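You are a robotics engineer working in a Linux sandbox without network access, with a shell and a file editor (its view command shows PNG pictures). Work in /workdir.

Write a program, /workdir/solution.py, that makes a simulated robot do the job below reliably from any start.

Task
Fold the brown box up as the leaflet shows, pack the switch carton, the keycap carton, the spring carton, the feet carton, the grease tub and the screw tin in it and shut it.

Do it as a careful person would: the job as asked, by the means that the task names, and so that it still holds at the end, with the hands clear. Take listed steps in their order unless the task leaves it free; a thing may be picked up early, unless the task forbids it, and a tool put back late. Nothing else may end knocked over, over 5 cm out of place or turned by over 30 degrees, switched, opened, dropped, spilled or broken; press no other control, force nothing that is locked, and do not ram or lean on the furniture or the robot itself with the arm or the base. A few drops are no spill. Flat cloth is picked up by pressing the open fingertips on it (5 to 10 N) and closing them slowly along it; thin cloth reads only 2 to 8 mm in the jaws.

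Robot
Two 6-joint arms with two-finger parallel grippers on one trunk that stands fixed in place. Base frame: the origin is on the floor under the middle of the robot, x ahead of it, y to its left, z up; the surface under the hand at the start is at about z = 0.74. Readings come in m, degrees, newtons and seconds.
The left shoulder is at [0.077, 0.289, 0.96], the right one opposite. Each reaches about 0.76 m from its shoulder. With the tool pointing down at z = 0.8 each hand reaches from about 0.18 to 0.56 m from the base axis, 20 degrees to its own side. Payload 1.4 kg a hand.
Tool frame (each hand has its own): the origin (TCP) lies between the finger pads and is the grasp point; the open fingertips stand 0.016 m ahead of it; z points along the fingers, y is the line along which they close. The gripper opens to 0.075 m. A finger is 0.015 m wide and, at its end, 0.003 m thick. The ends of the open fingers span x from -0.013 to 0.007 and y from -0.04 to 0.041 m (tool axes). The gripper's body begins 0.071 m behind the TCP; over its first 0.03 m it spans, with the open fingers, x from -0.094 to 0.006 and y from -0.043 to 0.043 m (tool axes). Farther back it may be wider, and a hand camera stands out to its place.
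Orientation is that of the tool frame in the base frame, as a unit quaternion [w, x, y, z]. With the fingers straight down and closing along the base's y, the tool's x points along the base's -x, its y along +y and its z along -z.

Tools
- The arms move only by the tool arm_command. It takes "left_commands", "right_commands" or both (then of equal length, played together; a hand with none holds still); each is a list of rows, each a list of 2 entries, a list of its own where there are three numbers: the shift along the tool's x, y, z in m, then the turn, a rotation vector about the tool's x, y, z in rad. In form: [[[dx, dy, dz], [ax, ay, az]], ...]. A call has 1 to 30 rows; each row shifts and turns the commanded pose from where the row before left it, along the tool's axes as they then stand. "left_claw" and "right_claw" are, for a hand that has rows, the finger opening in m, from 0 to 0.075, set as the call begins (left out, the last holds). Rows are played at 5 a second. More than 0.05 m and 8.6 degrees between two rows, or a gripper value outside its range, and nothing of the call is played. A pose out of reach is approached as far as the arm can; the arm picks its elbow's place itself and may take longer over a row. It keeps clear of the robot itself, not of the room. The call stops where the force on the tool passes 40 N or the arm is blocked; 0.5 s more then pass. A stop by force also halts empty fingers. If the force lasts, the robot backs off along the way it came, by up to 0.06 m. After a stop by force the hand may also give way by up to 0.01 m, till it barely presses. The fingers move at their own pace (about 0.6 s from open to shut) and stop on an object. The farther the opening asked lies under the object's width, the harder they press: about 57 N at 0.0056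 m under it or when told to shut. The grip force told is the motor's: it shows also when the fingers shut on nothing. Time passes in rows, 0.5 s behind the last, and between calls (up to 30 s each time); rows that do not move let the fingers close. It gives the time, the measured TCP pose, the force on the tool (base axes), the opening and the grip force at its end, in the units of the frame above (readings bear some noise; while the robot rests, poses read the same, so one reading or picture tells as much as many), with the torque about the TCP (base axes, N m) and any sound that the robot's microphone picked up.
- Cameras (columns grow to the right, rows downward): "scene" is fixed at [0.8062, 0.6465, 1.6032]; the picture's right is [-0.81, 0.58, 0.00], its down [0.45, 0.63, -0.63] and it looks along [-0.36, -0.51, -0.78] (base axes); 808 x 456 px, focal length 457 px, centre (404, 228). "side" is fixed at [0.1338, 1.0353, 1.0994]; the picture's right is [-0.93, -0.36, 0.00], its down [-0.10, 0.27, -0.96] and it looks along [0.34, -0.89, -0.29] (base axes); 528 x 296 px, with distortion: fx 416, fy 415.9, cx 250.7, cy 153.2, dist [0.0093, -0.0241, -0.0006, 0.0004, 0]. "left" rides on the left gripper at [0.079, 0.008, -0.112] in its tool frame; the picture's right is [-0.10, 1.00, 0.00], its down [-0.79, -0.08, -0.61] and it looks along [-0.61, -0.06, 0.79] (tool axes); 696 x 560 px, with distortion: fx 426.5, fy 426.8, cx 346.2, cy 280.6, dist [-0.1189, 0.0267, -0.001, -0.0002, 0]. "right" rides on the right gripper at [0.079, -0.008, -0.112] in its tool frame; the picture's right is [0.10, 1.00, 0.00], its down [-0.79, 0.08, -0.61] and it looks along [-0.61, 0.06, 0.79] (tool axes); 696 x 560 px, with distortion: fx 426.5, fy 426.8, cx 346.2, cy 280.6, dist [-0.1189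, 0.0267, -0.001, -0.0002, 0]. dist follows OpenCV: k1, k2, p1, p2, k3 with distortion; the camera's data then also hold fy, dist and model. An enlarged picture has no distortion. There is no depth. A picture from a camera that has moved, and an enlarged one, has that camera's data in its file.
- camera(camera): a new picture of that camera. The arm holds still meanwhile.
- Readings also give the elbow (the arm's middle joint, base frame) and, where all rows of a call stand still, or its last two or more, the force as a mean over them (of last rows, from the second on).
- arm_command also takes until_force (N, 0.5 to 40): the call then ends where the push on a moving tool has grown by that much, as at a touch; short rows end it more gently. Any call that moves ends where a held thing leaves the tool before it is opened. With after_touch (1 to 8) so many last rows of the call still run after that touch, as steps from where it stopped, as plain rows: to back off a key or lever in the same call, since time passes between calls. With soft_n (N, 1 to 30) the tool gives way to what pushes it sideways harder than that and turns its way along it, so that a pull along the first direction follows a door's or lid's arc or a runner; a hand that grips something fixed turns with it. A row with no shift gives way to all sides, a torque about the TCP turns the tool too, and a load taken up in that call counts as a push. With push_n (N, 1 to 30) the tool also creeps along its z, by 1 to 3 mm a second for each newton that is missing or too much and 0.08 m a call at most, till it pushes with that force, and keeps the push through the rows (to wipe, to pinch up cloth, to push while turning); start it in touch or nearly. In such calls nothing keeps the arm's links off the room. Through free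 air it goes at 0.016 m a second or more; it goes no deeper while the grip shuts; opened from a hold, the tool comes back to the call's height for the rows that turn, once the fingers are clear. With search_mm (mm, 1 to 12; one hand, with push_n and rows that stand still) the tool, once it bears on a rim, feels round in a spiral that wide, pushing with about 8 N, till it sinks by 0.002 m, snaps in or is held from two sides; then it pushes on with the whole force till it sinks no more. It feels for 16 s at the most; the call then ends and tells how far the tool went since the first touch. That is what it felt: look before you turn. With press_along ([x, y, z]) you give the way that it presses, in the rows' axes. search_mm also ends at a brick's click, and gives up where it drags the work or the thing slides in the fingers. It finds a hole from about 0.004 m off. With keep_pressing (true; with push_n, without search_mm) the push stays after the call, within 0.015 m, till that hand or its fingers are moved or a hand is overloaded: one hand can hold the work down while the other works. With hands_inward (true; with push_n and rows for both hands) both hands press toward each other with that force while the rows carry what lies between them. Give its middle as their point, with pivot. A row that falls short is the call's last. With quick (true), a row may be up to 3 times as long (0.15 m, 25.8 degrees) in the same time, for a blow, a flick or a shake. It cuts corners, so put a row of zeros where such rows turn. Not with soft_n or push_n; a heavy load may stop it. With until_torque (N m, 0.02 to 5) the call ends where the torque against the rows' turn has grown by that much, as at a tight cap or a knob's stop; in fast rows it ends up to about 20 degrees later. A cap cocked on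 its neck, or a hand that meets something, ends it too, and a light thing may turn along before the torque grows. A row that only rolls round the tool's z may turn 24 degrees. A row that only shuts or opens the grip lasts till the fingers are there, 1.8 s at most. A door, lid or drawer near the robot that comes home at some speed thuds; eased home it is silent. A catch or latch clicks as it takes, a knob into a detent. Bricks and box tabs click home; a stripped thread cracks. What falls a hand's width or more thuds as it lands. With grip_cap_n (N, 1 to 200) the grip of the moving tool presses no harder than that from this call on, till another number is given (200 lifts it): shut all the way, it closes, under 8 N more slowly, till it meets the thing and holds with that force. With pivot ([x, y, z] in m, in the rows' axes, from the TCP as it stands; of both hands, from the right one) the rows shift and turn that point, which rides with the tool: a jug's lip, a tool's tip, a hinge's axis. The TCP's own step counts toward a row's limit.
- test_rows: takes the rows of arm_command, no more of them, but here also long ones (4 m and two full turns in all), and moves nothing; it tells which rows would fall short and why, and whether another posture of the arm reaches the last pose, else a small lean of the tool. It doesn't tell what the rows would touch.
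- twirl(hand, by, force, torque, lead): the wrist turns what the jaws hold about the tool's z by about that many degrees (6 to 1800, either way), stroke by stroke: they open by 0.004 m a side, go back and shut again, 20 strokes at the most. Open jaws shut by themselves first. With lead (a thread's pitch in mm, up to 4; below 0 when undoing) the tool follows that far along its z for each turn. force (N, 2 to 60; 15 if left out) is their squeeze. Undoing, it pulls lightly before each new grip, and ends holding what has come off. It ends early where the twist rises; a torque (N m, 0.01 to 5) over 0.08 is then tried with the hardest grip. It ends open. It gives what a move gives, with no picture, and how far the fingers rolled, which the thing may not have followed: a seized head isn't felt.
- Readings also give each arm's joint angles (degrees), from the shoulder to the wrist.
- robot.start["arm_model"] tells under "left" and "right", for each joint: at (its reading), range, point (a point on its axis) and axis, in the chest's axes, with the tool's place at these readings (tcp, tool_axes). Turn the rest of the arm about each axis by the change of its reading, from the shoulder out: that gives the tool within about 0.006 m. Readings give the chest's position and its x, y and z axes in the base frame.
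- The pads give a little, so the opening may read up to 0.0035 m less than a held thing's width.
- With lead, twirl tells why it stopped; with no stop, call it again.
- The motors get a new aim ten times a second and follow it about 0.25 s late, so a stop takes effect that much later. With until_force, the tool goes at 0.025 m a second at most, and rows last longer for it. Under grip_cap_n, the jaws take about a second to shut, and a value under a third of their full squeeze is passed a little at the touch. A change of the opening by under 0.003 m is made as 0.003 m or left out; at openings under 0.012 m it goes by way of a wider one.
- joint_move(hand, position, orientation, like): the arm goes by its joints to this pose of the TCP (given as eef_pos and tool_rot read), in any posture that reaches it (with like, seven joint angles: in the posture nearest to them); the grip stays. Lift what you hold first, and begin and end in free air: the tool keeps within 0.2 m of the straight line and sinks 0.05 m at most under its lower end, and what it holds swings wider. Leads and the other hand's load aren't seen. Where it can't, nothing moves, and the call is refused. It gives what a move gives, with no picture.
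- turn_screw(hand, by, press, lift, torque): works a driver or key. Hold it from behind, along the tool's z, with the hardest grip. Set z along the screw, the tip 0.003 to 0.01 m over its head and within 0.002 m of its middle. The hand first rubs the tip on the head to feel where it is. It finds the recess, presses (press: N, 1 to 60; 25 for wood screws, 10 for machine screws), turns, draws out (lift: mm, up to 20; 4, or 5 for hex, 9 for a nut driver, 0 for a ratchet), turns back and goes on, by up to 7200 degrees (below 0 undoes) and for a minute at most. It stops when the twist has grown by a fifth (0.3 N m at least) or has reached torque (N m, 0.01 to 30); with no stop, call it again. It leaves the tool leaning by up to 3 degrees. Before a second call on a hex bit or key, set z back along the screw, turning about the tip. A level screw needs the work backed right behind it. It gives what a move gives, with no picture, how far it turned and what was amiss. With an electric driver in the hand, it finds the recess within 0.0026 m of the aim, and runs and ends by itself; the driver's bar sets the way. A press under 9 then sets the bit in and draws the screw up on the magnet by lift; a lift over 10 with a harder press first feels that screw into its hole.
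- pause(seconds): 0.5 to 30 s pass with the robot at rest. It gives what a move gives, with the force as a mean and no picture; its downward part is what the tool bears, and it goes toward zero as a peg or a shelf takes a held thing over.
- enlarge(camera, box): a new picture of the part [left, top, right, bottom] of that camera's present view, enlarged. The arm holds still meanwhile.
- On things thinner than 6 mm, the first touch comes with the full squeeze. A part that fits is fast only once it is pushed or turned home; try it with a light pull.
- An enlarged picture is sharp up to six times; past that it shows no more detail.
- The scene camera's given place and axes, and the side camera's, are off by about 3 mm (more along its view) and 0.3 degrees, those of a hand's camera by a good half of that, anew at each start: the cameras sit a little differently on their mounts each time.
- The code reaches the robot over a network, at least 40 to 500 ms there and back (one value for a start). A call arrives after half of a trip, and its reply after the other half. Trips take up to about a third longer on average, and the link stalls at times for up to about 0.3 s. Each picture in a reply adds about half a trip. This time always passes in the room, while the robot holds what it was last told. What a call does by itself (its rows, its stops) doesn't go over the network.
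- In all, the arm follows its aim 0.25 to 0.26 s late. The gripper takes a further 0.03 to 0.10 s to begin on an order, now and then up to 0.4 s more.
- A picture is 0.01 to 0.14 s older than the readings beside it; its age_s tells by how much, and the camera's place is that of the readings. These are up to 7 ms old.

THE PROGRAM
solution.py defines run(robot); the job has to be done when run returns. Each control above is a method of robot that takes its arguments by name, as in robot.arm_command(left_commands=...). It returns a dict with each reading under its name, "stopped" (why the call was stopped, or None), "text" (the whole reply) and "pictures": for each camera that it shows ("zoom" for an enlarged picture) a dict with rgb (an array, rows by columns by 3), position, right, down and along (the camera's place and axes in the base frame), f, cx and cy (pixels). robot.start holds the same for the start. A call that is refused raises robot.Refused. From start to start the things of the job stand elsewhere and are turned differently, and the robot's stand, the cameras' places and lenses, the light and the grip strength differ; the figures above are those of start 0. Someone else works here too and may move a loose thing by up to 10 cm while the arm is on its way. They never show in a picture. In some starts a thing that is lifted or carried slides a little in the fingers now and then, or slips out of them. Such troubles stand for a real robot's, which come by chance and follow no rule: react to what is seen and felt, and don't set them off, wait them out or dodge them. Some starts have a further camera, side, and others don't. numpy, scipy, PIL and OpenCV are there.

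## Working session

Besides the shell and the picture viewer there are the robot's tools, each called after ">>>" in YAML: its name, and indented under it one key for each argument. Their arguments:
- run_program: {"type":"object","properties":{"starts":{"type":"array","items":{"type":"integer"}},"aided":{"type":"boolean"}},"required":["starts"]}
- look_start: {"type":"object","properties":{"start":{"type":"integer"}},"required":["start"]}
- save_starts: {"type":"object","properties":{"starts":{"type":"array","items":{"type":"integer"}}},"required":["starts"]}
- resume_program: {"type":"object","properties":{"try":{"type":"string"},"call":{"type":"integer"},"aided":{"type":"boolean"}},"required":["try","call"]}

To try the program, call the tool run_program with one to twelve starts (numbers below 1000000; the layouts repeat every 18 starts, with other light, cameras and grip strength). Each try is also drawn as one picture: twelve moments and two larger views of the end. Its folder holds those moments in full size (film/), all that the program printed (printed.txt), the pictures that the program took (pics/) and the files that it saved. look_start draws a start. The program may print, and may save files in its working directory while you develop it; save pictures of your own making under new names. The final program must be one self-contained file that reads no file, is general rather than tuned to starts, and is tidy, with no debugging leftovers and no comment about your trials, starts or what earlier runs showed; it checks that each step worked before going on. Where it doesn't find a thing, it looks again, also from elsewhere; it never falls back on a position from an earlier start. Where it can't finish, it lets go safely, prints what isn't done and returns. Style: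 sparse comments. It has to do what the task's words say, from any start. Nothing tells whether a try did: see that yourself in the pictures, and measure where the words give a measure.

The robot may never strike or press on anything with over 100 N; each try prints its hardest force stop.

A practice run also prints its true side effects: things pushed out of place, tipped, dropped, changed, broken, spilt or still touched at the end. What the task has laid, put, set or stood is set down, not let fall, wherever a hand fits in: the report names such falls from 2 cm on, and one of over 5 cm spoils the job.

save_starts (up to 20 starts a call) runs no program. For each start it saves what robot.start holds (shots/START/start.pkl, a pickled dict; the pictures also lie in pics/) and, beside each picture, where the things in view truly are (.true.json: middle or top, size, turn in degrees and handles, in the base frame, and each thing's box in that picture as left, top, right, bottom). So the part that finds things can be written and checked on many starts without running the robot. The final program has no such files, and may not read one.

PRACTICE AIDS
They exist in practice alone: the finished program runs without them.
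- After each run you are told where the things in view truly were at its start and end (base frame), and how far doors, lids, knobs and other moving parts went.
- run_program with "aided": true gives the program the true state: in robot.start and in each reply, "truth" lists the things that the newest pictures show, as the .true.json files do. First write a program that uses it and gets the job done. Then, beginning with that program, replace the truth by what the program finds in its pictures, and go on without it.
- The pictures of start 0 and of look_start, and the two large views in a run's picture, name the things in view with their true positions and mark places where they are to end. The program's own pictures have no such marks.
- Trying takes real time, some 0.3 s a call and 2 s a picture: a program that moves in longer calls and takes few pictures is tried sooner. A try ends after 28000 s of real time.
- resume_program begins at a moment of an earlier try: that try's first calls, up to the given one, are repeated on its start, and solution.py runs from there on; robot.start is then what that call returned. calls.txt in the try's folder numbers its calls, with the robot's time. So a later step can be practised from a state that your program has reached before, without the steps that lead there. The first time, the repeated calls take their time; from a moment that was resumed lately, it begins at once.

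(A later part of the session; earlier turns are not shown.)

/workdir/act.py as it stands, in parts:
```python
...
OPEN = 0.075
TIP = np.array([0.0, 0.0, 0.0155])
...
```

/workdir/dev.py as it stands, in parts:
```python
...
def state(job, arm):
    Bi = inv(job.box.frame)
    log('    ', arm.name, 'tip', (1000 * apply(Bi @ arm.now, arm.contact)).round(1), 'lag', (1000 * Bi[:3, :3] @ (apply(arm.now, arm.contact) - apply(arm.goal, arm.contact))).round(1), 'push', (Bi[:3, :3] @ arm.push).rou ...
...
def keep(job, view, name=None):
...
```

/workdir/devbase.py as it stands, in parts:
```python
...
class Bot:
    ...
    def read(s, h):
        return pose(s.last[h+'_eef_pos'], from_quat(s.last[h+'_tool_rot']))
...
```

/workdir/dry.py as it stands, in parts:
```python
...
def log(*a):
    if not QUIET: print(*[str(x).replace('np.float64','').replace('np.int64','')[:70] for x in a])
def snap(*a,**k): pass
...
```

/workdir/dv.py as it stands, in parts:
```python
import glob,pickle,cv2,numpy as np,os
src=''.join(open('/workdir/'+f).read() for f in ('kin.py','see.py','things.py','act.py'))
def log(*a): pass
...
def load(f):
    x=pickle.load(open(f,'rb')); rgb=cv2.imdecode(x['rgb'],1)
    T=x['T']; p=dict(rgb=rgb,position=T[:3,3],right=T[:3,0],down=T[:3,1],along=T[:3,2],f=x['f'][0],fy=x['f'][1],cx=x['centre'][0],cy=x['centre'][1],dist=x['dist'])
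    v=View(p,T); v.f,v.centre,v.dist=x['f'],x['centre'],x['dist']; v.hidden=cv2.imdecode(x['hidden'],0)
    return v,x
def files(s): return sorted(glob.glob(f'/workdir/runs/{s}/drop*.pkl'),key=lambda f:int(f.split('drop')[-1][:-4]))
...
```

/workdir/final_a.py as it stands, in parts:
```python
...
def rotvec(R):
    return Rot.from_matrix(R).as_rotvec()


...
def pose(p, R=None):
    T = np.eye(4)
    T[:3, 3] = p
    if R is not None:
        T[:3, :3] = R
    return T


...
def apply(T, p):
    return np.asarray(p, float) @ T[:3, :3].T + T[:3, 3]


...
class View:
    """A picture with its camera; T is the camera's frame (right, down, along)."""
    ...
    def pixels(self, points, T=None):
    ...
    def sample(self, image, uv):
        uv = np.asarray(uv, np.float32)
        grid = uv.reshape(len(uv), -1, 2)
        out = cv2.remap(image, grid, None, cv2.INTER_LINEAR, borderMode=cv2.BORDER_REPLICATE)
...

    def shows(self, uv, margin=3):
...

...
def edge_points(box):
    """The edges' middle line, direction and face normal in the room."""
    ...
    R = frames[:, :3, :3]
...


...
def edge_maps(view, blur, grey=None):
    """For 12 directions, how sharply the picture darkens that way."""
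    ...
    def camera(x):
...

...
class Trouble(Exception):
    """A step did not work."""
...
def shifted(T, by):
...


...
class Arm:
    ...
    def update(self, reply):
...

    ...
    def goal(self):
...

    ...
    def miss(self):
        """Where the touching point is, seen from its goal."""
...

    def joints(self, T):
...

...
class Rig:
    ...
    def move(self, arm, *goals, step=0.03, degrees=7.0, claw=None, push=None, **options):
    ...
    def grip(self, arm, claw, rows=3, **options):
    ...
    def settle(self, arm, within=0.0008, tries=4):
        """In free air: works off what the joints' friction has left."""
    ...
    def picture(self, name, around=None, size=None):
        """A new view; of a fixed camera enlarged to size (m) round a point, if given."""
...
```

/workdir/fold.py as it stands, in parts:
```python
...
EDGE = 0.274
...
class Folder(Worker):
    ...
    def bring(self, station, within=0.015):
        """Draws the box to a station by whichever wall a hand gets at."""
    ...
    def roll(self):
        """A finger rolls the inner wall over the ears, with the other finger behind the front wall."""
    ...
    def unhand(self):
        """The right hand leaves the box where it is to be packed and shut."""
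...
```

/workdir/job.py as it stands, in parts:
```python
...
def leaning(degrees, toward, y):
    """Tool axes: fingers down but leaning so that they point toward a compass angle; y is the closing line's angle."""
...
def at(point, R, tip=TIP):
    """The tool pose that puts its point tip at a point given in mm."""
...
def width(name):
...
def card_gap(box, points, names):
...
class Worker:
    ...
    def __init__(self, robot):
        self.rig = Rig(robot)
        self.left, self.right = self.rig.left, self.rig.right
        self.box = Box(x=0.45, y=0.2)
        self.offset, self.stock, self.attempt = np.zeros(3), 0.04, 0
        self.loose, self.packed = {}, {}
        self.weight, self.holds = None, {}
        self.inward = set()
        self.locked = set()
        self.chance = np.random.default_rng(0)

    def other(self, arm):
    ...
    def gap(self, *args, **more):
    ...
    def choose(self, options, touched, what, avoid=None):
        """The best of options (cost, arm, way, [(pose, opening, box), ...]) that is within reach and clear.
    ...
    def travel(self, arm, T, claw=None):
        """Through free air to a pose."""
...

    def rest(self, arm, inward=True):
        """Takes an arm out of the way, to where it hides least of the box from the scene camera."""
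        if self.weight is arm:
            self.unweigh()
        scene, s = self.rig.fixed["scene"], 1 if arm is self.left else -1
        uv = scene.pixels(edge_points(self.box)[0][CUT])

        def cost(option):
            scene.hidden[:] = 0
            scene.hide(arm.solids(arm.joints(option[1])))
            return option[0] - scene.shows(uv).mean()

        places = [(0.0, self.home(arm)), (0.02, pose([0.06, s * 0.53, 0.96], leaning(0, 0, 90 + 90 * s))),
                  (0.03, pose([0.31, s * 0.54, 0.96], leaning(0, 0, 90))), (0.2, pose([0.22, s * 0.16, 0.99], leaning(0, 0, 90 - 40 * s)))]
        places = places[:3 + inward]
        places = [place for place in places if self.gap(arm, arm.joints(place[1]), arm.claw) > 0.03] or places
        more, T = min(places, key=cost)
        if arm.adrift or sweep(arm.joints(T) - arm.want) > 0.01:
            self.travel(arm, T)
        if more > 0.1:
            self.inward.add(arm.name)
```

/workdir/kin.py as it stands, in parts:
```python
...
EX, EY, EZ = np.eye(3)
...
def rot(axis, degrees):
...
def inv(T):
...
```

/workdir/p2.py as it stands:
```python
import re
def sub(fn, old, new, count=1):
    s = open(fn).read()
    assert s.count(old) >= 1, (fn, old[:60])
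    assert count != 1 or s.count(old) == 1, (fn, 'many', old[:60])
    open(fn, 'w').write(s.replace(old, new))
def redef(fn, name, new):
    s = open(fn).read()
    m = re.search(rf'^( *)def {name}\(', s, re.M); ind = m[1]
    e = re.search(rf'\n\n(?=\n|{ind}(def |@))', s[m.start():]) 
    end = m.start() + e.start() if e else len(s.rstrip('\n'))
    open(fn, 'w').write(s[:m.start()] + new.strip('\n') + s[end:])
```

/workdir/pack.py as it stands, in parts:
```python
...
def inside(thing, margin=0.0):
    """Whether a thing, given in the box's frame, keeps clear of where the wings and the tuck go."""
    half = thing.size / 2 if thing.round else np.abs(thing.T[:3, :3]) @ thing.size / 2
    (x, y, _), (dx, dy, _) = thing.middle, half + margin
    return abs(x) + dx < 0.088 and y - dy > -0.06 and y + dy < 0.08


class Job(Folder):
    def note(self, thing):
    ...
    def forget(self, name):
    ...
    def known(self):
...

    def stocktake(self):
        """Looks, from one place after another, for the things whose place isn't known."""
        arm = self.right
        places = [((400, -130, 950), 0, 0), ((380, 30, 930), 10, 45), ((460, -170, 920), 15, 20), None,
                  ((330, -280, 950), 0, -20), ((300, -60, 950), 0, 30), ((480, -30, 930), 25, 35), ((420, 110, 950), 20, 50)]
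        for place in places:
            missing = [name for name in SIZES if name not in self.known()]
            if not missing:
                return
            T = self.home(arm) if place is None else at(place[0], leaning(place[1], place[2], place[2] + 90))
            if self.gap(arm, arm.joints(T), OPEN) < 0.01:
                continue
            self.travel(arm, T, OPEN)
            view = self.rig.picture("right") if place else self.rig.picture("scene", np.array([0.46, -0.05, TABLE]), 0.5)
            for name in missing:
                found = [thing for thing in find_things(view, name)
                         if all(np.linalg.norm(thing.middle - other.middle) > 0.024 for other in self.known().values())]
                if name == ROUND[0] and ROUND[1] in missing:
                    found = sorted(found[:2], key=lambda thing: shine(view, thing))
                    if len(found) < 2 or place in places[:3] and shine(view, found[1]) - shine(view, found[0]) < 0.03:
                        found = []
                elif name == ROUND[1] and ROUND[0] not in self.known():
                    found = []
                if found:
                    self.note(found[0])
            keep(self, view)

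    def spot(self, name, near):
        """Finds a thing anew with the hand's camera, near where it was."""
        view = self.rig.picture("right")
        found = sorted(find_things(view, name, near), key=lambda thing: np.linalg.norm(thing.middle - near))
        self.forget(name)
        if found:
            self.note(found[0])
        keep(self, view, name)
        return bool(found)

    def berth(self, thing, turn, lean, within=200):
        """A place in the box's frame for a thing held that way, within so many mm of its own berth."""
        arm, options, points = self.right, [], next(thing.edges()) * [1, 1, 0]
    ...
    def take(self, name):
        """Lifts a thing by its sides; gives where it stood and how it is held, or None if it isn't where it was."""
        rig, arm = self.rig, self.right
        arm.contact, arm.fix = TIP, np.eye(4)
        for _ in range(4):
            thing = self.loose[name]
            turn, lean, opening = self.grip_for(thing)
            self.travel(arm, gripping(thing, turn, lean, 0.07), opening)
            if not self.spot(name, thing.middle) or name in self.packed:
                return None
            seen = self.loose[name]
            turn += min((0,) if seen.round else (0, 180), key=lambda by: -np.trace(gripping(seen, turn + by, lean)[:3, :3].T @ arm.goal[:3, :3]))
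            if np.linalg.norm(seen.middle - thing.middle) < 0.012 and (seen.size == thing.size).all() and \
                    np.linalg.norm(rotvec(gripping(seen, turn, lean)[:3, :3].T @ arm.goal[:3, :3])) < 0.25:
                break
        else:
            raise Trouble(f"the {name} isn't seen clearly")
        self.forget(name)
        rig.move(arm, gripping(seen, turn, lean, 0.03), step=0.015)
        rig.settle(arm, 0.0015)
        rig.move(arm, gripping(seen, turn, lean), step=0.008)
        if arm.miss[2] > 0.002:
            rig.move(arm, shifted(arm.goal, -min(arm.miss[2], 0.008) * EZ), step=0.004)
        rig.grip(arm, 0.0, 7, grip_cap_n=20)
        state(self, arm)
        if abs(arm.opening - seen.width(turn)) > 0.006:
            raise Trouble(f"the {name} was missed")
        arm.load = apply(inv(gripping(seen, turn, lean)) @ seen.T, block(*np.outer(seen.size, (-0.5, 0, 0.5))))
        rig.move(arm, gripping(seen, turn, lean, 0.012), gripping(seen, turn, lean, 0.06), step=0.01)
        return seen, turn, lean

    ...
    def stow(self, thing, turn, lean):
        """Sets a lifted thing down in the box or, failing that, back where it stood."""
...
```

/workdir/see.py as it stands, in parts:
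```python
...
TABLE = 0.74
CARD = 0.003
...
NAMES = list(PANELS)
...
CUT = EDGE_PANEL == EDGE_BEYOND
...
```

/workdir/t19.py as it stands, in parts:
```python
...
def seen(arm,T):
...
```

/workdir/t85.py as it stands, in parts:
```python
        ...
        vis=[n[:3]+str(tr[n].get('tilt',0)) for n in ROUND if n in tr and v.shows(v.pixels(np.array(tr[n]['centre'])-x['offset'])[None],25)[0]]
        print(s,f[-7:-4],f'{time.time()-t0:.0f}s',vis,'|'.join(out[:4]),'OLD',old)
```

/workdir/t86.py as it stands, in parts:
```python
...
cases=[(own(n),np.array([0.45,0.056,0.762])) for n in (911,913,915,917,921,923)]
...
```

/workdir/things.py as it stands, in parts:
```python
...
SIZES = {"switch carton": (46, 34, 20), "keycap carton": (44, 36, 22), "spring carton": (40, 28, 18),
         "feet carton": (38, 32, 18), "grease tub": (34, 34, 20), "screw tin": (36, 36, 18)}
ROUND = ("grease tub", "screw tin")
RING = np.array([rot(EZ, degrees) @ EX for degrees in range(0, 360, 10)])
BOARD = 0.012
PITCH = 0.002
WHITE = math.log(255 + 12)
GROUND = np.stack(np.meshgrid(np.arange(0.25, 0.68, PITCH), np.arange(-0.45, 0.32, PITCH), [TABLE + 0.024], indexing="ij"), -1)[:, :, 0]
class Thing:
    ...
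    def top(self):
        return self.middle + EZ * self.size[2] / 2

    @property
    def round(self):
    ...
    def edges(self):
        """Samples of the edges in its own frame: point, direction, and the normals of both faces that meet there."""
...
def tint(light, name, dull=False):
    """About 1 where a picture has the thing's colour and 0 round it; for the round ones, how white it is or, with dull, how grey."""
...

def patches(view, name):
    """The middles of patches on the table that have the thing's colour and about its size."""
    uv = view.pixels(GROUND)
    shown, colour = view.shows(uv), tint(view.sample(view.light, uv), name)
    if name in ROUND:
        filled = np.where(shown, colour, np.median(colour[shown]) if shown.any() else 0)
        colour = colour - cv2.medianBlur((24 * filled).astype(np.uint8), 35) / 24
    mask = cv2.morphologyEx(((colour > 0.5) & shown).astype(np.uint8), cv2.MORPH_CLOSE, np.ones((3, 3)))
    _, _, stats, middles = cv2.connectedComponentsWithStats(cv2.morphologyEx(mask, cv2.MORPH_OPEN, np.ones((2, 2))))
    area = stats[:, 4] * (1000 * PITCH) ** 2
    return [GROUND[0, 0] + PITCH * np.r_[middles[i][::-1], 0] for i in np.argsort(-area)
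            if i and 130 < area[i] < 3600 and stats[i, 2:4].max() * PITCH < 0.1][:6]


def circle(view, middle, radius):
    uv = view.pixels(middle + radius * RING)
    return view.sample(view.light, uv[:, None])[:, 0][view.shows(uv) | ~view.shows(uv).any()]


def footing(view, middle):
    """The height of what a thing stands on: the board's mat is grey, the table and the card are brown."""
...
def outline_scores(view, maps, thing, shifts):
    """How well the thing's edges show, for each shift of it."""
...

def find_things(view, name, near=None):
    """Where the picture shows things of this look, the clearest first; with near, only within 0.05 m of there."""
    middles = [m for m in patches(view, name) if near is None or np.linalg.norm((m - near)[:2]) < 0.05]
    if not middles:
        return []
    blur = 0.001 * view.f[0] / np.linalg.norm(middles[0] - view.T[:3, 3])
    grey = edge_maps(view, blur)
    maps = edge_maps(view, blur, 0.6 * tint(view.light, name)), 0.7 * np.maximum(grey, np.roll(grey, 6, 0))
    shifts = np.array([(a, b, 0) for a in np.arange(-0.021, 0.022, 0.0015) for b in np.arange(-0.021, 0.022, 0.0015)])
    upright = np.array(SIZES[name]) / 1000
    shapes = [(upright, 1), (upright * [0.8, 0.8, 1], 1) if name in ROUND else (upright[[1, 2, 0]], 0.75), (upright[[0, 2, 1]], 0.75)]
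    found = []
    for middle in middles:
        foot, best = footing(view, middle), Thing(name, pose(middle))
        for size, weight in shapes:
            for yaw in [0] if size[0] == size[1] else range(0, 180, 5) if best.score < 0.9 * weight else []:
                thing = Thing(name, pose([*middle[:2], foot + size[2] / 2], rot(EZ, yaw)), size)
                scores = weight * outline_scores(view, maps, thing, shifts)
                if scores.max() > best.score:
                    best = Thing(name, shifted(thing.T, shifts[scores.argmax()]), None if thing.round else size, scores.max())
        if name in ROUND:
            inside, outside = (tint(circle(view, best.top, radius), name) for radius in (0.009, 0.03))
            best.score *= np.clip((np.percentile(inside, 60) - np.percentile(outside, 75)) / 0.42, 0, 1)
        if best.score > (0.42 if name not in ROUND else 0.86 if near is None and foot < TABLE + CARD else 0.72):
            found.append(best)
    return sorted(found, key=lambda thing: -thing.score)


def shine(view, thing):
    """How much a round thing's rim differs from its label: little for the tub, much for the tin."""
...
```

View /workdir/tmp.png

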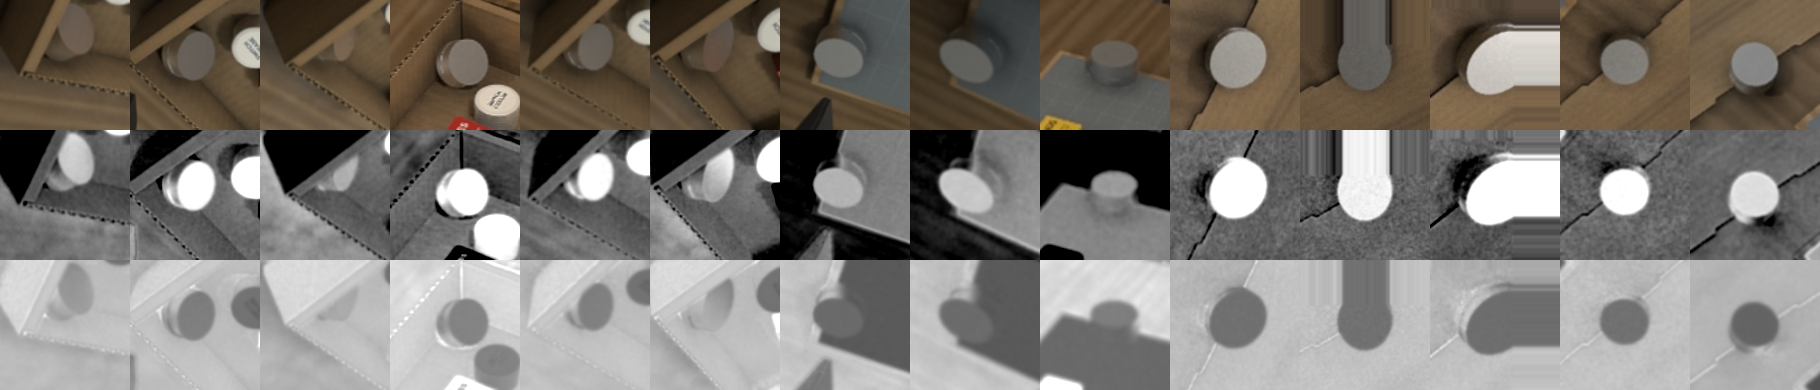

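```bash
cd /workdir && cp things_v4.py things.py && python3 - <<'E'
from p2 import *
sub('things.py','''ROUND = ("grease tub", "screw tin")
''','''ROUND = ("grease tub", "screw tin")
BARE = "the underside of a round one"
''')
sub('things.py','''        return self.middle + EZ * self.size[2] / 2
''','''        return apply(self.T, EZ * self.size[2] / 2)

    @property
    def tilted(self):
        return self.T[2, 2] < 0.9
''')
redef('things.py','tint','''def tint(light, look):
    """Higher by about 1 where a picture has the colour of that look: white for the round things, grey for their undersides."""
    r, g, b = np.moveaxis(light, -1, 0)
    if look == BARE:
        return light.min(-1) + 2 - (np.abs(r - b - 0.12) + np.abs(r + b - 2 * g)) / 0.3
    if look in ROUND:
        # Near the top of its range a picture flattens the differences in brightness.
        return (light.min(-1) + 0.7 * np.exp(8 * (light.min(-1) - WHITE))) / 0.6
    return {"switch carton": (r - g - 0.8 * np.abs(g - b)) / 0.6, "keycap carton": (b - r - 0.15) / 0.5,
            "spring carton": (2 * g - b - r - 0.15 - 2 * np.maximum(g - r, 0)) / 0.55, "feet carton": (g - np.maximum(r, b)) / 0.25}[look]
''')
sub('things.py','''def patches(view, name):
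    """The middles of patches on the table that have the thing's colour and about its size."""
    uv = view.pixels(GROUND)
    shown, colour = view.shows(uv), tint(view.sample(view.light, uv), name)
    if name in ROUND:
        filled = np.where(shown, colour, np.median(colour[shown]) if shown.any() else 0)
''','''def patches(view, look):
    """The middles of patches on the table that have that look and about a thing's size."""
    uv = view.pixels(GROUND)
    shown, colour = view.shows(uv), tint(view.sample(view.light, uv), look)
    if look in ROUND + (BARE,):
        filled = np.where(shown, colour.clip(0, 10.6), np.median(colour[shown]) if shown.any() else 0)
''')
redef('things.py','find_things','''def lies(name, look):
    """The ways in which a thing may lie, the likeliest first: size, tilt, turns and weight."""
    size, turns = np.array(SIZES[name]) / 1000, range(0, 180, 5)
    if look == BARE:
        return [(size, 0, [0], 1)] + [(size, tilt, range(0, 360, 15), 0.85) for tilt in (35, 62, 90)]
    if name in ROUND:
        return [(size, 0, [0], 1), (size * [0.8, 0.8, 1], 0, [0], 1), (size[[0, 2, 1]], 0, turns, 0.75)]
    return [(size, 0, turns, 1), (size[[1, 2, 0]], 0, turns, 0.75), (size[[0, 2, 1]], 0, turns, 0.75)]


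def find_things(view, name, near=None, look=None):
    """Where the picture shows things of this look, the clearest first; with near, only within 0.05 m of there."""
    look = look or name
    middles = [m for m in patches(view, look) if near is None or np.linalg.norm((m - near)[:2]) < 0.05]
    if not middles:
        return []
    blur = 0.001 * view.f[0] / np.linalg.norm(middles[0] - view.T[:3, 3])
    grey = edge_maps(view, blur)
    maps = edge_maps(view, blur, 0.6 * tint(view.light, look)), 0.7 * np.maximum(grey, np.roll(grey, 6, 0))
    shifts = np.array([(a, b, 0) for a in np.arange(-0.021, 0.022, 0.0015) for b in np.arange(-0.021, 0.022, 0.0015)])
    found = []
    for middle in middles:
        foot, best = footing(view, middle), Thing(name, pose(middle))
        for size, tilt, turns, weight in lies(name, look):
            for turn in turns if len(turns) == 1 or best.score < (1.3 if tilt else 0.9) * weight else []:
                R = rot(EZ, turn) @ rot(EY, tilt)
                thing = Thing(name, pose([*middle[:2], foot + np.abs(R[2]) @ size / 2], R), size)
                scores = weight * outline_scores(view, maps, thing, shifts)
                if scores.max() > best.score:
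                    best = Thing(name, shifted(thing.T, shifts[scores.argmax()]), None if thing.round else size, scores.max())
        if name in ROUND:
            inside, outside = (tint(circle(view, best.top, radius, best.T[:3, :3]), look) for radius in (0.009, 0.03))
            best.score *= np.clip((np.percentile(inside, 60) - np.percentile(outside, 75)) / 0.42, 0, 1)
        if best.score > (0.42 if name not in ROUND else 0.86 if near is None and foot < TABLE + CARD else 0.72):
            found.append(best)
    return sorted(found, key=lambda thing: -thing.score)
''')
sub('things.py','''def circle(view, middle, radius):
    uv = view.pixels(middle + radius * RING)
''','''def circle(view, middle, radius, R=np.eye(3)):
    uv = view.pixels(middle + radius * RING @ R.T)
''')
E
cat > t87.py <<'E'
from t86 import *
import dv,sys,time
exec(open('things.py').read().replace('if best.score > (0.42','if best.score > 0.55 or best.score > (0.42'))
def show(ts,c): return '|'.join(f"{t.score:.2f} t{math.degrees(math.acos(min(1,t.T[2,2]))):.0f} "+(f"e{1000*np.linalg.norm((t.middle-c)[:2]):.0f}" if np.linalg.norm((t.middle-c)[:2])<0.04 else f"X{(100*t.middle[:2]).round().astype(int)}") for t in ts)
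for v,c in cases[int(sys.argv[1])::2]:
    t0=time.time(); a=show(find_things(v,'screw tin',None,BARE),c)
    print(c.round(2),f'{time.time()-t0:.0f}s',a,'  OLD',show(find_things(v,'screw tin'),c))
E
export OMP_NUM_THREADS=1; python3 t87.py 0 > o1.txt 2>&1 & python3 t87.py 1 > o2.txt 2>&1; wait; paste -d'\n' o1.txt o2.txt | cut -c1-200
```

```text
[0.45 0.06 0.76] 3s 1.19 t0 X[39  7]|0.77 t62 e21   OLD 1.17 t0 X[39  7]|0.77 t0 X[39 13]
[0.45 0.06 0.76] 3s 1.18 t0 X[41  7]|0.95 t90 X[34 13]|0.94 t62 e7   OLD 1.19 t0 X[41  7]|0.83 t0 e6|0.74 t0 X[31  6]|0.73 t0 X[41 13]|0.69 t0 e12
[0.45 0.06 0.76] 3s 1.12 t0 X[39  7]   OLD 1.03 t0 X[39  7]
[0.45 0.06 0.76] 3s 1.00 t0 X[41  7]|0.85 t62 e16   OLD 1.04 t0 X[41  8]|0.55 t0 e16
[0.45 0.06 0.76] 3s 1.21 t0 X[39  7]|0.99 t62 e21|0.81 t0 X[62 18]|0.56 t35 X[ 58 -17]   OLD 1.18 t0 X[39  7]|0.88 t0 X[39 11]|0.84 t0 X[62 18]|0.77 t0 X[30 12]
[0.45 0.06 0.76] 3s 1.10 t0 X[40  6]|0.70 t0 e14   OLD 1.07 t0 X[40  6]|0.68 t0 X[41 12]|0.56 t0 X[41 12]
[ 0.59 -0.19  0.76] 3s 1.17 t0 e13|0.71 t0 X[66 30]|0.65 t0 X[59 -8]   OLD 1.16 t0 e14|0.92 t0 X[47 18]|0.71 t0 X[66 30]|0.58 t0 X[59 -8]
[ 0.59 -0.19  0.76] 3s 1.00 t0 e10|0.68 t35 X[46 17]   OLD 1.02 t0 e10|0.64 t0 X[47 18]
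[ 0.59 -0.19  0.76] 3s 0.92 t0 e7|0.73 t35 X[47 17]   OLD 0.66 t0 X[47 17]
[0.36 0.02 0.75] 3s 1.22 t0 e6|0.75 t62 X[43 -9]   OLD 0.98 t0 e6
[0.36 0.02 0.75] 3s 1.21 t0 e3|0.87 t62 X[61 -9]   OLD 1.14 t0 e4|0.60 t0 X[62 -7]
[0.36 0.02 0.75] 4s 1.02 t0 e5|0.73 t90 X[41 -9]   OLD 1.08 t0 e5|0.81 t0 X[43 -9]|0.63 t0 X[60 -9]
[0.36 0.02 0.75] 3s 1.25 t0 e6   OLD 1.07 t0 e6
[0.36 0.02 0.75] 3s 0.87 t0 e4   OLD 0.98 t0 e3
```

```bash
cd /workdir && cat > t88.py <<'E'
from dv import *
import sys
def loadv(d):
    T=d['T']; p=dict(rgb=cv2.imdecode(d['rgb'],1),position=T[:3,3],right=T[:3,0],down=T[:3,1],along=T[:3,2],f=d['f'][0],cx=0,cy=0)
    v=View(p,T); v.f,v.centre,v.dist=d['f'],d['centre'],d['dist']; v.hidden=cv2.imdecode(d['hidden'],0); return v
n=0
for run in sorted(glob.glob('runs/100_*'))[int(sys.argv[1])::2]:
    fs=sorted(glob.glob(run+'/things*.pkl'),key=lambda f:int(f.split('things')[-1][:-4]))
    for f in fs[:2]+fs[-4:]:
        x=pickle.load(open(f,'rb')); v=loadv(x['views'][0]); n+=1
        cs={t['name']:np.array(t['centre']) for t in x['truth'] if t['name'] in SIZES}
        for t in find_things(v,'screw tin',None,BARE):
            d={k:np.linalg.norm(t.middle-c) for k,c in cs.items()}
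            k=min(d,key=d.get) if d else None
            if k is None or d[k]>0.024 or (k in ROUND and t.tilted): print(f[5:],f'{t.score:.2f}',t.tilted,t.middle.round(3),k,round(d.get(k,0),3))
for s in (['301','305','44','302','309'],['306','307','304','300','303'])[int(sys.argv[1])]:
    fs=files(f'102_start{s}'); tr={}
    for f in fs: tr.update(load(f)[1]['truth'])
    for f in fs:
        v,x=load(f); n+=1
        for t in find_things(v,'screw tin',None,BARE):
            d={k:np.linalg.norm(t.middle+x['offset']-tr[k]['centre']) for k in SIZES if k in tr}
            k=min(d,key=d.get)
            if d[k]>0.024 or (k in ROUND and t.tilted): print(f[14:],f'{t.score:.2f}',t.tilted,t.middle.round(3),k,tr[k].get('tilt'),round(d.get(k,0),3))
print(n,'views')
E
export OMP_NUM_THREADS=1; python3 t88.py 0 > o1.txt 2>&1 & python3 t88.py 1 > o2.txt 2>&1; wait; cat o1.txt o2.txt | cut -c1-200 | head -60
```

```text
100_start44/things579.pkl 0.97 True [ 0.594 -0.14   0.77 ] screw tin 0.016
100_start69/things739.pkl 0.93 True [0.509 0.293 0.76 ] switch carton 0.166
100_start69/things741.pkl 1.10 False [0.456 0.111 0.75 ] grease tub 0.04
100_start69/things762.pkl 0.88 True [0.657 0.23  0.759] switch carton 0.239
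102_start44/drop307.pkl 0.89 True [ 0.593 -0.142  0.77 ] screw tin 0 0.015
102_start44/drop311.pkl 0.80 True [ 0.593 -0.144  0.77 ] screw tin 0 0.014
102_start309/drop278.pkl 0.89 True [ 0.552 -0.17   0.77 ] screw tin 0 0.016
61 views
100_start54/things612.pkl 0.91 True [ 0.573 -0.162  0.77 ] screw tin 0.014
100_start57/things591.pkl 0.74 True [ 0.552 -0.169  0.77 ] screw tin 0.012
100_start57/things593.pkl 1.29 True [0.259 0.26  0.76 ] switch carton 0.36
100_start59/things575.pkl 0.79 True [ 0.565 -0.164  0.77 ] screw tin 0.01
100_start59/things577.pkl 1.43 True [0.265 0.286 0.76 ] switch carton 0.388
100_start59/things682.pkl 0.83 True [0.363 0.137 0.772] keycap carton 0.029
100_start65/things724.pkl 0.88 True [0.519 0.314 0.76 ] switch carton 0.186
100_start68/things698.pkl 0.97 False [0.334 0.122 0.75 ] keycap carton 0.027
100_start68/things718.pkl 0.99 True [0.42  0.079 0.76 ] grease tub 0.011
100_start72/things630.pkl 0.80 True [ 0.577 -0.159  0.77 ] screw tin 0.017
102_start306/drop245.pkl 0.79 True [ 0.568 -0.163  0.77 ] screw tin 0 0.024
102_start307/drop376.pkl 1.11 True [ 0.346 -0.125  0.77 ] feet carton 0 0.038
102_start307/drop376.pkl 0.93 True [0.408 0.075 0.759] grease tub 87 0.018
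102_start300/drop271.pkl 1.01 True [0.47  0.172 0.759] grease tub 87 0.006
102_start303/drop255.pkl 0.75 True [ 0.43  -0.085  0.772] grease tub 87 0.008
102_start303/drop257.pkl 0.87 True [ 0.613 -0.093  0.762] spring carton 0 0.025
59 views
```

```bash
cd /workdir && sed -n '/    def unhand/,$p' fold.py; sed -n 1,14p fold.py
```

```text
    def unhand(self):
        """The right hand leaves the box where it is to be packed and shut."""
        self.rest(self.left, inward=False)
        self.make_room()
        if self.right in self.holds:
            self.carry(self.right, stationed(self.box, "packing"))
            self.release(self.right)
            self.look(self.right)

    def poke(self, point, lean, way, opening=0.0):
        """The pose in which the front finger touches a point, leaning toward the box's back; way is slant and flip."""
        R = self.box.frame[:3, :3] @ rot(EX, lean) @ rot(EY, way[0]) @ frame(-EZ, way[1] * EY)
        return at(1000 * point, R, TIP - EY * way[1] * opening / 2)

    def prop(self):
        """The right hand plants its shut fingers on the table against the front, so that the box can't slide that way."""
        arm = self.right

        def tool(way, off):
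            return self.poke(apply(self.box.frame, np.array([0, -86 - off, off - 1.5]) / 1000), way[2], way)

        options = [(0.1 * abs(way[0]) + 0.3 * abs(way[2] - 50), arm, way, [(tool(way, off), 0, self.box) for off in (35, 2)])
                   for way in itertools.product((0, 15, -15, 30, -30), (1, -1), (40, 50, 58))]
        way = self.choose(options, ["table", "base", "front"] + ["board"] * self.attempt, "the foot of the box")[1]
        arm.contact = TIP
        self.approach(arm, lambda: (tool(way, 35), 0.0))
        self.rig.move(arm, tool(way, 6), tool(way, 0), step=0.008)
        self.rig.press(arm, -9 * EZ, 4)
        self.weight = arm

    def cradle(self, way, box, off=0.0):
        """The pose with one fingertip on the lid and the other, if the hand can lean that far, behind the back wall."""
        r = max(67 - 10 * math.cos(math.radians(box["lid"])), np.interp(box["back"] + box["lid"], (45, 105), (136, 55)))
        upper = face(box, "lid", r, off)
        span = (upper - face(box, "back", 43, off)) @ box.frame[:3, :3]
        return self.poke(upper, -min(way[2], math.degrees(math.atan2(span[2], -span[1]))), way, spread(box))

    def lower(self):
        """The left hand rights the back wall, then leads the wings in between the sides."""
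        rig, arm, loose = self.rig, self.left, self.box
        corners = [loose] + [loose.but(back=max(back, loose["back"]), lid=max(lid, loose["lid"]))
                             for back, lid in ((68, 48), (90, 32), (90, 32), (90, 61), (90, 61))]
        states = [blend(a, b, (i + 1) / n) for a, b, n in zip(corners, corners[1:], (12, 8, 4, 11, 2)) for i in range(n)]
        options = [(0.2 * abs(way[0]) + 0.5 * abs(way[2] - 66), arm, way,
                    [(self.cradle(way, loose, 15), spread(loose), loose)]
                    + [(self.cradle(way, box), spread(box), box) for box in states[::4] + [loose.but(back=90, lid=90, tuck=90)]])
                   for way in itertools.product((0, 10, -10, 20, -20, 30, -30), (1, -1), (56, 60, 66))]
        way = self.choose(options, ("back", "lid", "tuck"), "the lid's back")[1]
        arm.contact = TIP
        self.travel(arm, self.cradle(way, loose, 15), spread(loose))
        rig.move(arm, self.cradle(way, loose), step=0.008)
        for i, box in enumerate(states):
            rig.track(arm, self.cradle(way, box, 1), [(-loose.frame[:3, 1], 0, np.interp(box["lid"], (50, 61), (4, 1.5))), (EZ, -5, 3)], spread(box))
            if i in (23,): snap(self, f'lower {i}', (0, 50, 60), 0.3); state(self, arm)
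        self.box = states[-1]
        return way

    def insert(self, hold):
        """A right fingertip folds the tuck and guides it while the left hand lowers it in behind the inner wall."""
        rig, left, right = self.rig, self.left, self.right
        self.unweigh()
        folded, entered, deep = (self.box.but(lid=lid, tuck=tuck) for lid, tuck in ((61, 124), (78, 108), (83, 103)))

        def tool(way, box, off=0.0):
            return self.poke(face(box, "tuck", np.interp(box["lid"], (61, 66, 78), (31, 26, 24)), off), 45, way)

        options = [(0.1 * abs(way[0]), right, way, [(tool(way, self.box, 25), 0, self.box)] + [(tool(way, box), 0, box) for box in (folded, entered)])
                   for way in itertools.product((0, 10, -10, 20, -20), (1, -1))]
        way = self.choose(options, ("tuck", "lid", "rim", "inner", "front"), "the tuck")[1]
        self.travel(right, tool(way, self.box, 25), 0.0)
        inward = self.box.frame[:3, 1]
        rig.move(right, tool(way, self.box, 4), step=0.006)
        for a, b, n in ((self.box, folded, 12), (folded, folded, 2), (folded, deep, 11), (deep, deep, 3)):
            for u in np.arange(1, n + 1) / n:
                box = blend(a, b, u)
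                rig.track(left, self.cradle(hold, box, 2), [(inward, -7, -0.9 * inward @ right.push), (EZ, -11, 2)])
                # The fingertip goes down no faster than the lid does, or it would slip under the tuck's edge.
                lid = box["lid"] - math.degrees(max(left.miss[2], 0) / 0.065)
                box = blend(folded, entered, np.clip((lid - 61) / 17, 0, 1)) if b is deep else box
                rig.track(right, tool(way, box), [(inward, 0, 7), (EZ, -3, 0)])
            if a is not self.box: snap(self, 'tucking', (0, -40, 60), 0.25); state(self, right); state(self, left)
            if inward @ right.miss < -0.011:
                raise Trouble("the tuck doesn't go in")
        if left.miss[2] > 0.008:
            raise Trouble("the lid doesn't follow the tuck")
        self.box = deep
        rig.play({right: [right.goal] * 4}, pushes={right: 0 * EZ, left: left.push * EZ})
        self.withdraw(right, 0.025)

    def close(self, hold):
        """The left hand presses the lid level."""
        rig, arm = self.rig, self.left
        for lid in np.linspace(self.box["lid"], 90, 9):
            rig.track(arm, self.cradle(hold, self.box.but(lid=lid)), [(EZ, -10, 2)])
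        state(self, arm)
        if arm.miss[2] > 0.012:
            raise Trouble("the lid doesn't go down")
        self.box.update(lid=90, tuck=90)
        self.pause(15)
        rig.press(arm, 0 * EZ, 4)
        self.withdraw(arm)

    def shut(self):
        if self.box["back"] + self.box["lid"] > 176:
            return
        self.tuck()
        self.unhand()
        self.bring("packing", 0.03)
        self.prop()
        hold = self.lower()
        if self.box["lid"] < 76:
            self.insert(hold)
        self.unweigh()
        self.close(hold)
        self.rest(self.left)
        self.rest(self.right)
        self.pause(10)
        sprung = self.box.but(back=50, lid=50, tuck=62)
        with contextlib.suppress(Trouble):
            self.look(self.right, afar=True, back=LOST, lid=4, tuck=4)
            if self.box["back"] + self.box["lid"] > 176:
                return
        self.box = sprung
        raise Trouble("the lid doesn't stay shut")


# ---------------------------------------------------------------- folding

WALLED = {"near": 90, "far": 90, "front": 90, "rim": 82, "inner": 98, "near front ear": 90, "far front ear": 90}
STATIONS = {"near side": (0.385, 0.215, 22), "ears": (0.388, 0.21, -10), "front": (0.385, 0.19, -6), "roll": (0.39, 0.115, 1),
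            "near wing": (0.42, 0.105, 12), "far wing": (0.375, 0.125, 50), "packing": (0.38, 0.11, -4)}
EDGE = 0.274


def stationed(box, station):
    return box.but(zip(PLACE, STATIONS[station] + (0, 0, 0)))
```

```bash
cd /workdir && python3 - <<'E'
from p2 import *
sub('job.py','''    def rest(self, arm, inward=True):
        """Takes an arm out of the way, to where it hides least of the box from the scene camera."""''','''    def rest(self, arm, inward=True, points=None):
        """Takes an arm out of the way, to where it hides least of the box, or of these points, from the scene camera."""''')
sub('job.py','''        uv = scene.pixels(edge_points(self.box)[0][CUT])

        def cost(option):''','''        uv = scene.pixels(edge_points(self.box)[0][CUT] if points is None else points)

        def cost(option):''')
sub('job.py','''        self.loose, self.packed = {}, {}
''','''        self.loose, self.packed, self.handled = {}, {}, set()
''')
sub('pack.py','''    half = thing.size / 2 if thing.round else np.abs(thing.T[:3, :3]) @ thing.size / 2
''','''    half = thing.size / 2 + 0.003 * thing.tilted if thing.round else np.abs(thing.T[:3, :3]) @ thing.size / 2
''')
redef('pack.py','stocktake','''    def strangers(self, view, name, near=None, look=None):
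        """What looks like that thing and isn't one of the others."""
        return [thing for thing in find_things(view, name, near, look)
                if all(np.linalg.norm(thing.middle - other.middle) > 0.024 for other in self.known().values())]

    def stocktake(self):
        """Looks, from one place after another, for the things whose place isn't known."""
        arm, views = self.right, []
        places = [((400, -130, 950), 0, 0), ((380, 30, 930), 10, 45), ((460, -170, 920), 15, 20), None,
                  ((330, -280, 950), 0, -20), ((300, -60, 950), 0, 30), ((480, -30, 930), 25, 35), ((400, 70, 900), 25, 55)]
        for place in places:
            missing = [name for name in SIZES if name not in self.known()]
            if not missing:
                return
            if place is None:
                self.rest(arm, False, GROUND[20:170:10, 110:330:10].reshape(-1, 3))
                view = self.rig.picture("scene", np.array([0.46, -0.02, TABLE]), 0.5)
            else:
                T = at(place[0], leaning(place[1], place[2], place[2] + 90))
                if arm.room(arm.joints(T)) < 3 or self.gap(arm, arm.joints(T), OPEN) < 0.01:
                    continue
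                self.travel(arm, T, OPEN)
                view = self.rig.picture("right")
            views.append(view)
            for name in missing:
                found = self.strangers(view, name)
                if name == ROUND[0] and ROUND[1] in missing:
                    found = sorted(found[:2], key=lambda thing: shine(view, thing))
                    if len(found) < 2 or place in places[:3] and shine(view, found[1]) - shine(view, found[0]) < 0.03:
                        found = []
                elif name == ROUND[1] and ROUND[0] not in self.known():
                    found = []
                if found:
                    self.note(found[0])
            keep(self, view)
        for name in ROUND:
            if name not in self.known():
                self.find_fallen(name, views)

    def find_fallen(self, name, views):
        """Notes a round thing whose label doesn't show, if two of the views agree on its place."""
        found = [thing for view in views for thing in self.strangers(view, name, look=BARE)]
        agreeing = [[other.score for other in found if np.linalg.norm(other.middle - thing.middle) < 0.025] for thing in found]
        best = max(zip(found, agreeing), key=lambda pair: sum(pair[1]) + pair[0].score, default=(None, []))
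        log('fallen', name, [(t.middle.round(3).tolist(), round(t.score, 2), bool(t.tilted)) for t in found])
        if len(best[1]) > 1:
            self.handled.add(name)
            self.note(best[0])
''')
redef('pack.py','spot','''    def spot(self, name, near):
        """Finds a thing anew with the hand's camera, near where it was."""
        view = self.rig.picture("right")
        self.forget(name)
        found = find_things(view, name, near)
        if name in ROUND and name in self.handled:
            found = self.strangers(view, name, near) or self.strangers(view, name, near, BARE)
        if found:
            self.note(min(found, key=lambda thing: np.linalg.norm(thing.middle - near)))
        keep(self, view, name)
        return bool(found)
''')
sub('pack.py','''            if not self.spot(name, thing.middle) or name in self.packed:
                return None
''','''            if not self.spot(name, thing.middle) or name in self.packed or self.loose[name].tilted:
                return None
''')
sub('pack.py','''        if abs(arm.opening - seen.width(turn)) > 0.006:
            raise Trouble(f"the {name} was missed")
''','''        on_edge = name in ROUND and name in self.handled and abs(arm.opening - min(seen.size)) < 0.004
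        if abs(arm.opening - seen.width(turn)) > 0.006 and not on_edge:
            raise Trouble(f"the {name} was missed")
        self.handled.add(name)
''')
redef('pack.py','pack','''    def rake(self, name):
        """Presses the shut fingers on a thing that can't be taken as it lies and draws it into the open; a tilted one falls flat."""
        rig, arm, thing = self.rig, self.right, self.loose[name]
        others = [other for other in self.known().values() if other is not thing]
        points = apply(thing.T, np.r_[next(thing.edges()), next(thing.edges()) * [1, 1, -1]])

        def tool(R, by):
            return at(1000 * (thing.middle + EZ * (np.abs(thing.T[2, :3]) @ thing.size / 2) + by), R)

        def room(shift):
            return min([0.015, card_gap(self.box, points + shift, NAMES[1:]), thing.middle[0] + shift[0] - EDGE - 0.025]
                       + [other.gap(points + shift) + 0.005 for other in others])

        options = []
        for way in RING[::3]:
            shift = way * (0.045 if thing.tilted else 0.025)
            cost = -1500 * (room(shift / 2) + room(shift)) - 25 * abs(way @ thing.T[:3, 2])
            for lean, toward, turn in itertools.product((0, 15, 30), (0, 40, 80), range(0, 360, 45)):
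                R = leaning(lean, toward, turn)
                keys = [(tool(R, 0.06 * EZ), OPEN, self.box)] + [(tool(R, u * shift), 0, self.box) for u in (0, 1)]
                options.append((cost + 0.1 * lean + 3 * np.linalg.norm(rotvec(arm.goal[:3, :3].T @ R)), arm, (R, shift), keys))
        R, shift = self.choose(options, ("table", "board", "base", name), f"the top of the {name}")[1]
        arm.contact, arm.fix = TIP, np.eye(4)
        self.travel(arm, tool(R, 0.06 * EZ), OPEN)
        if not self.spot(name, thing.middle) or name in self.packed or np.linalg.norm(self.loose[name].middle - thing.middle) > 0.025:
            return
        thing = self.loose.pop(name)
        rig.grip(arm, 0.0, 4, grip_cap_n=200)
        rig.move(arm, tool(R, 0.02 * EZ), step=0.012)
        rig.settle(arm, 0.0015)
        while arm.miss[2] < 0.006 and apply(arm.goal, TIP)[2] > thing.middle[2] - 0.004:
            rig.move(arm, shifted(arm.goal, -0.004 * EZ))
        state(self, arm); snap(self, 'rake', 1000 * apply(inv(self.box.frame), thing.middle), 0.2); log('rake', shift, thing.tilted)
        rig.move(arm, shifted(arm.goal, shift), step=0.006)
        state(self, arm); snap(self, 'raked', 1000 * apply(inv(self.box.frame), thing.middle), 0.2)
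        rig.move(arm, tool(R, shift + 0.06 * EZ), step=0.012)
        self.look()

    def pack(self, name):
        self.unhand()
        for _ in range(5):
            self.bring("packing", 0.025)
            self.stocktake()
            self.stock = BOARD + 0.002
            if name in self.packed:
                return
            if name not in self.loose:
                raise Trouble(f"the {name} is nowhere to be seen")
            own = self.loose[name].at(inv(self.box.frame) @ self.loose[name].T)
            if self.attempt > 3 and (np.abs(own.middle[:2]) < (0.1, 0.07)).all():
                self.packed[name] = own
                del self.loose[name]
                return
            held = None
            with contextlib.suppress(NoWay):
                if not own.tilted:
                    held = self.take(name)
                    if not held:
                        continue
            if held:
                self.stow(*held)
            else:
                self.rake(name)
        raise Trouble(f"the {name} doesn't get into the box")
''')
E
cat > t89.py <<'E'
from dry import *
job=load('100_start54','10')
arm=job.right
for place in [((400, -130, 950), 0, 0), ((380, 30, 930), 10, 45), ((460, -170, 920), 15, 20),((330, -280, 950), 0, -20), ((300, -60, 950), 0, 30), ((480, -30, 930), 25, 35), ((400, 70, 900), 25, 55),((390, 70, 920), 25, 55),((400, 90, 930), 35, 55),((400,-130,935),0,0),((400,-130,950),8,0)]:
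    T = at(place[0], leaning(place[1], place[2], place[2] + 90))
    print(place, round(arm.room(arm.joints(T)),1), round(job.gap(arm, arm.joints(T), OPEN),3))
E
sed -n 1,60p dry.py | cut -c1-200; python3 t89.py
```

```text
import pickle,time,sys
exec(''.join(open(f'/workdir/{n}.py').read() for n in ('kin','see','things','act','job','fold','pack','devvis')))
QUIET=False; ROWS=9
def log(*a):
    if not QUIET: print(*[str(x).replace('np.float64','').replace('np.int64','')[:70] for x in a])
def snap(*a,**k): pass
fine=state=tilt=check=save=keep=snap
def _send(self,aims,claws,**o):
    for a,c in claws.items(): a.claw=c; a.opening=max(c,0.0085 if getattr(JOB.holds.get(a),'inset',0) else 0.002)
    for a in aims: a.q=a.want.copy(); a.told=aims[a][-1]
Rig.send=_send
def _swing(self,arm,T): arm.q=arm.plan([T])[0]; arm.restart(); arm.adrift=False
Rig.swing=_swing
Rig.call=lambda self,*a,**k: None
Job.look=lambda self,*a,**k: None
Job.grips=lambda self,arm: True
_s=pickle.load(open('/workdir/shots/4/start.pkl','rb'))
def fresh(box,seed=None):
    class R: start=_s
    job=Job(R); job.box=box
    for a in (job.left,job.right):
        if seed is not None: a.zero=np.radians(np.random.default_rng(seed+(a is job.left)*999).normal(size=6)*[0.5,0.8,1,1.5,1,1.5])
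        job.rig.swing(a,job.home(a))
    return job
EARS={n:89 for n in NAMES if n.endswith(' ear')}
def load(run,name):
    d=pickle.load(open(f'/workdir/runs/{run}/ck_{name}.pkl','rb'))
    class Fake: start=d['start']
    job=Job(Fake)
    for n,a in job.rig.arms.items(): a.__dict__.update(d['arms'][n])
    for n,T in d['fixed'].items(): job.rig.fixed[n].T=T
    for k,(kind,v) in d['job'].items(): setattr(job,k,Box(v) if kind=='Box' else job.rig.arms[v] if kind=='Arm' else Grasp(*v) if kind=='Grasp' else {n:Thing(*t) for n,t in v.items()} if kind=='Things
    return job
WHY=['body/table','fingers/table','bones/table','platform','far','stock','card/body','card/bones','card/fingers','self','oh/hand','oh/bones','ob/hand','ob/bones']+['thing']*6
_choose=Worker.choose
def _verbose(self,options,touched,what,avoid=None):
    try: return _choose(self,options,touched,what,avoid)
    except Trouble:
        if QUIET or not what: raise
        rows=[]
        for cost,arm,way,keys in options:
            rooms=[arm.room(arm.joints(T)) for T,_,_ in keys]
            rows.append((-min(rooms),len(rows),arm,way,keys,rooms))
        for _,_,arm,way,keys,rooms in sorted(rows)[:ROWS]:
            g=[]
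            for T,o,b in keys:
                v=self.gap(arm,arm.joints(T),o,b,touched,avoid); g.append(f'{1000*v:.0f}'+(':'+WHY[self.why] if v<0.006 else ''))
            print('   ',arm.name,str(way)[:50].replace('np.float64',''),np.round(rooms).astype(int),' '.join(g))
        raise
Worker.choose=_verbose
Rig.clicks=2
def _seat(self,_l=Job.seat):
    self.rig.clicks=2; _l(self)
Job.seat=_seat

_route=Worker.route
def _timed(self,arm,goal,opening):
    t=time.time(); p=_route(self,arm,goal,opening)
    if not QUIET: print('      route',arm.name,len(p),'rows, direct',len(stride(arm.want,goal,0.028)),round(time.time()-t,1),'s')
    return p
((400, -130, 950), 0, 0) 0.8 0.089
((380, 30, 930), 10, 45) 6.3 0.101
((460, -170, 920), 15, 20) 24.1 0.138
((330, -280, 950), 0, -20) 11.0 0.082
((300, -60, 950), 0, 30) 6.2 0.086
((480, -30, 930), 25, 35) 17.0 0.132
((400, 70, 900), 25, 55) 19.8 0.1
((390, 70, 920), 25, 55) 19.1 0.12
((400, 90, 930), 35, 55) 23.9 0.133
((400, -130, 935), 0, 0) 4.4 0.097
((400, -130, 950), 8, 0) 11.9 0.116
```

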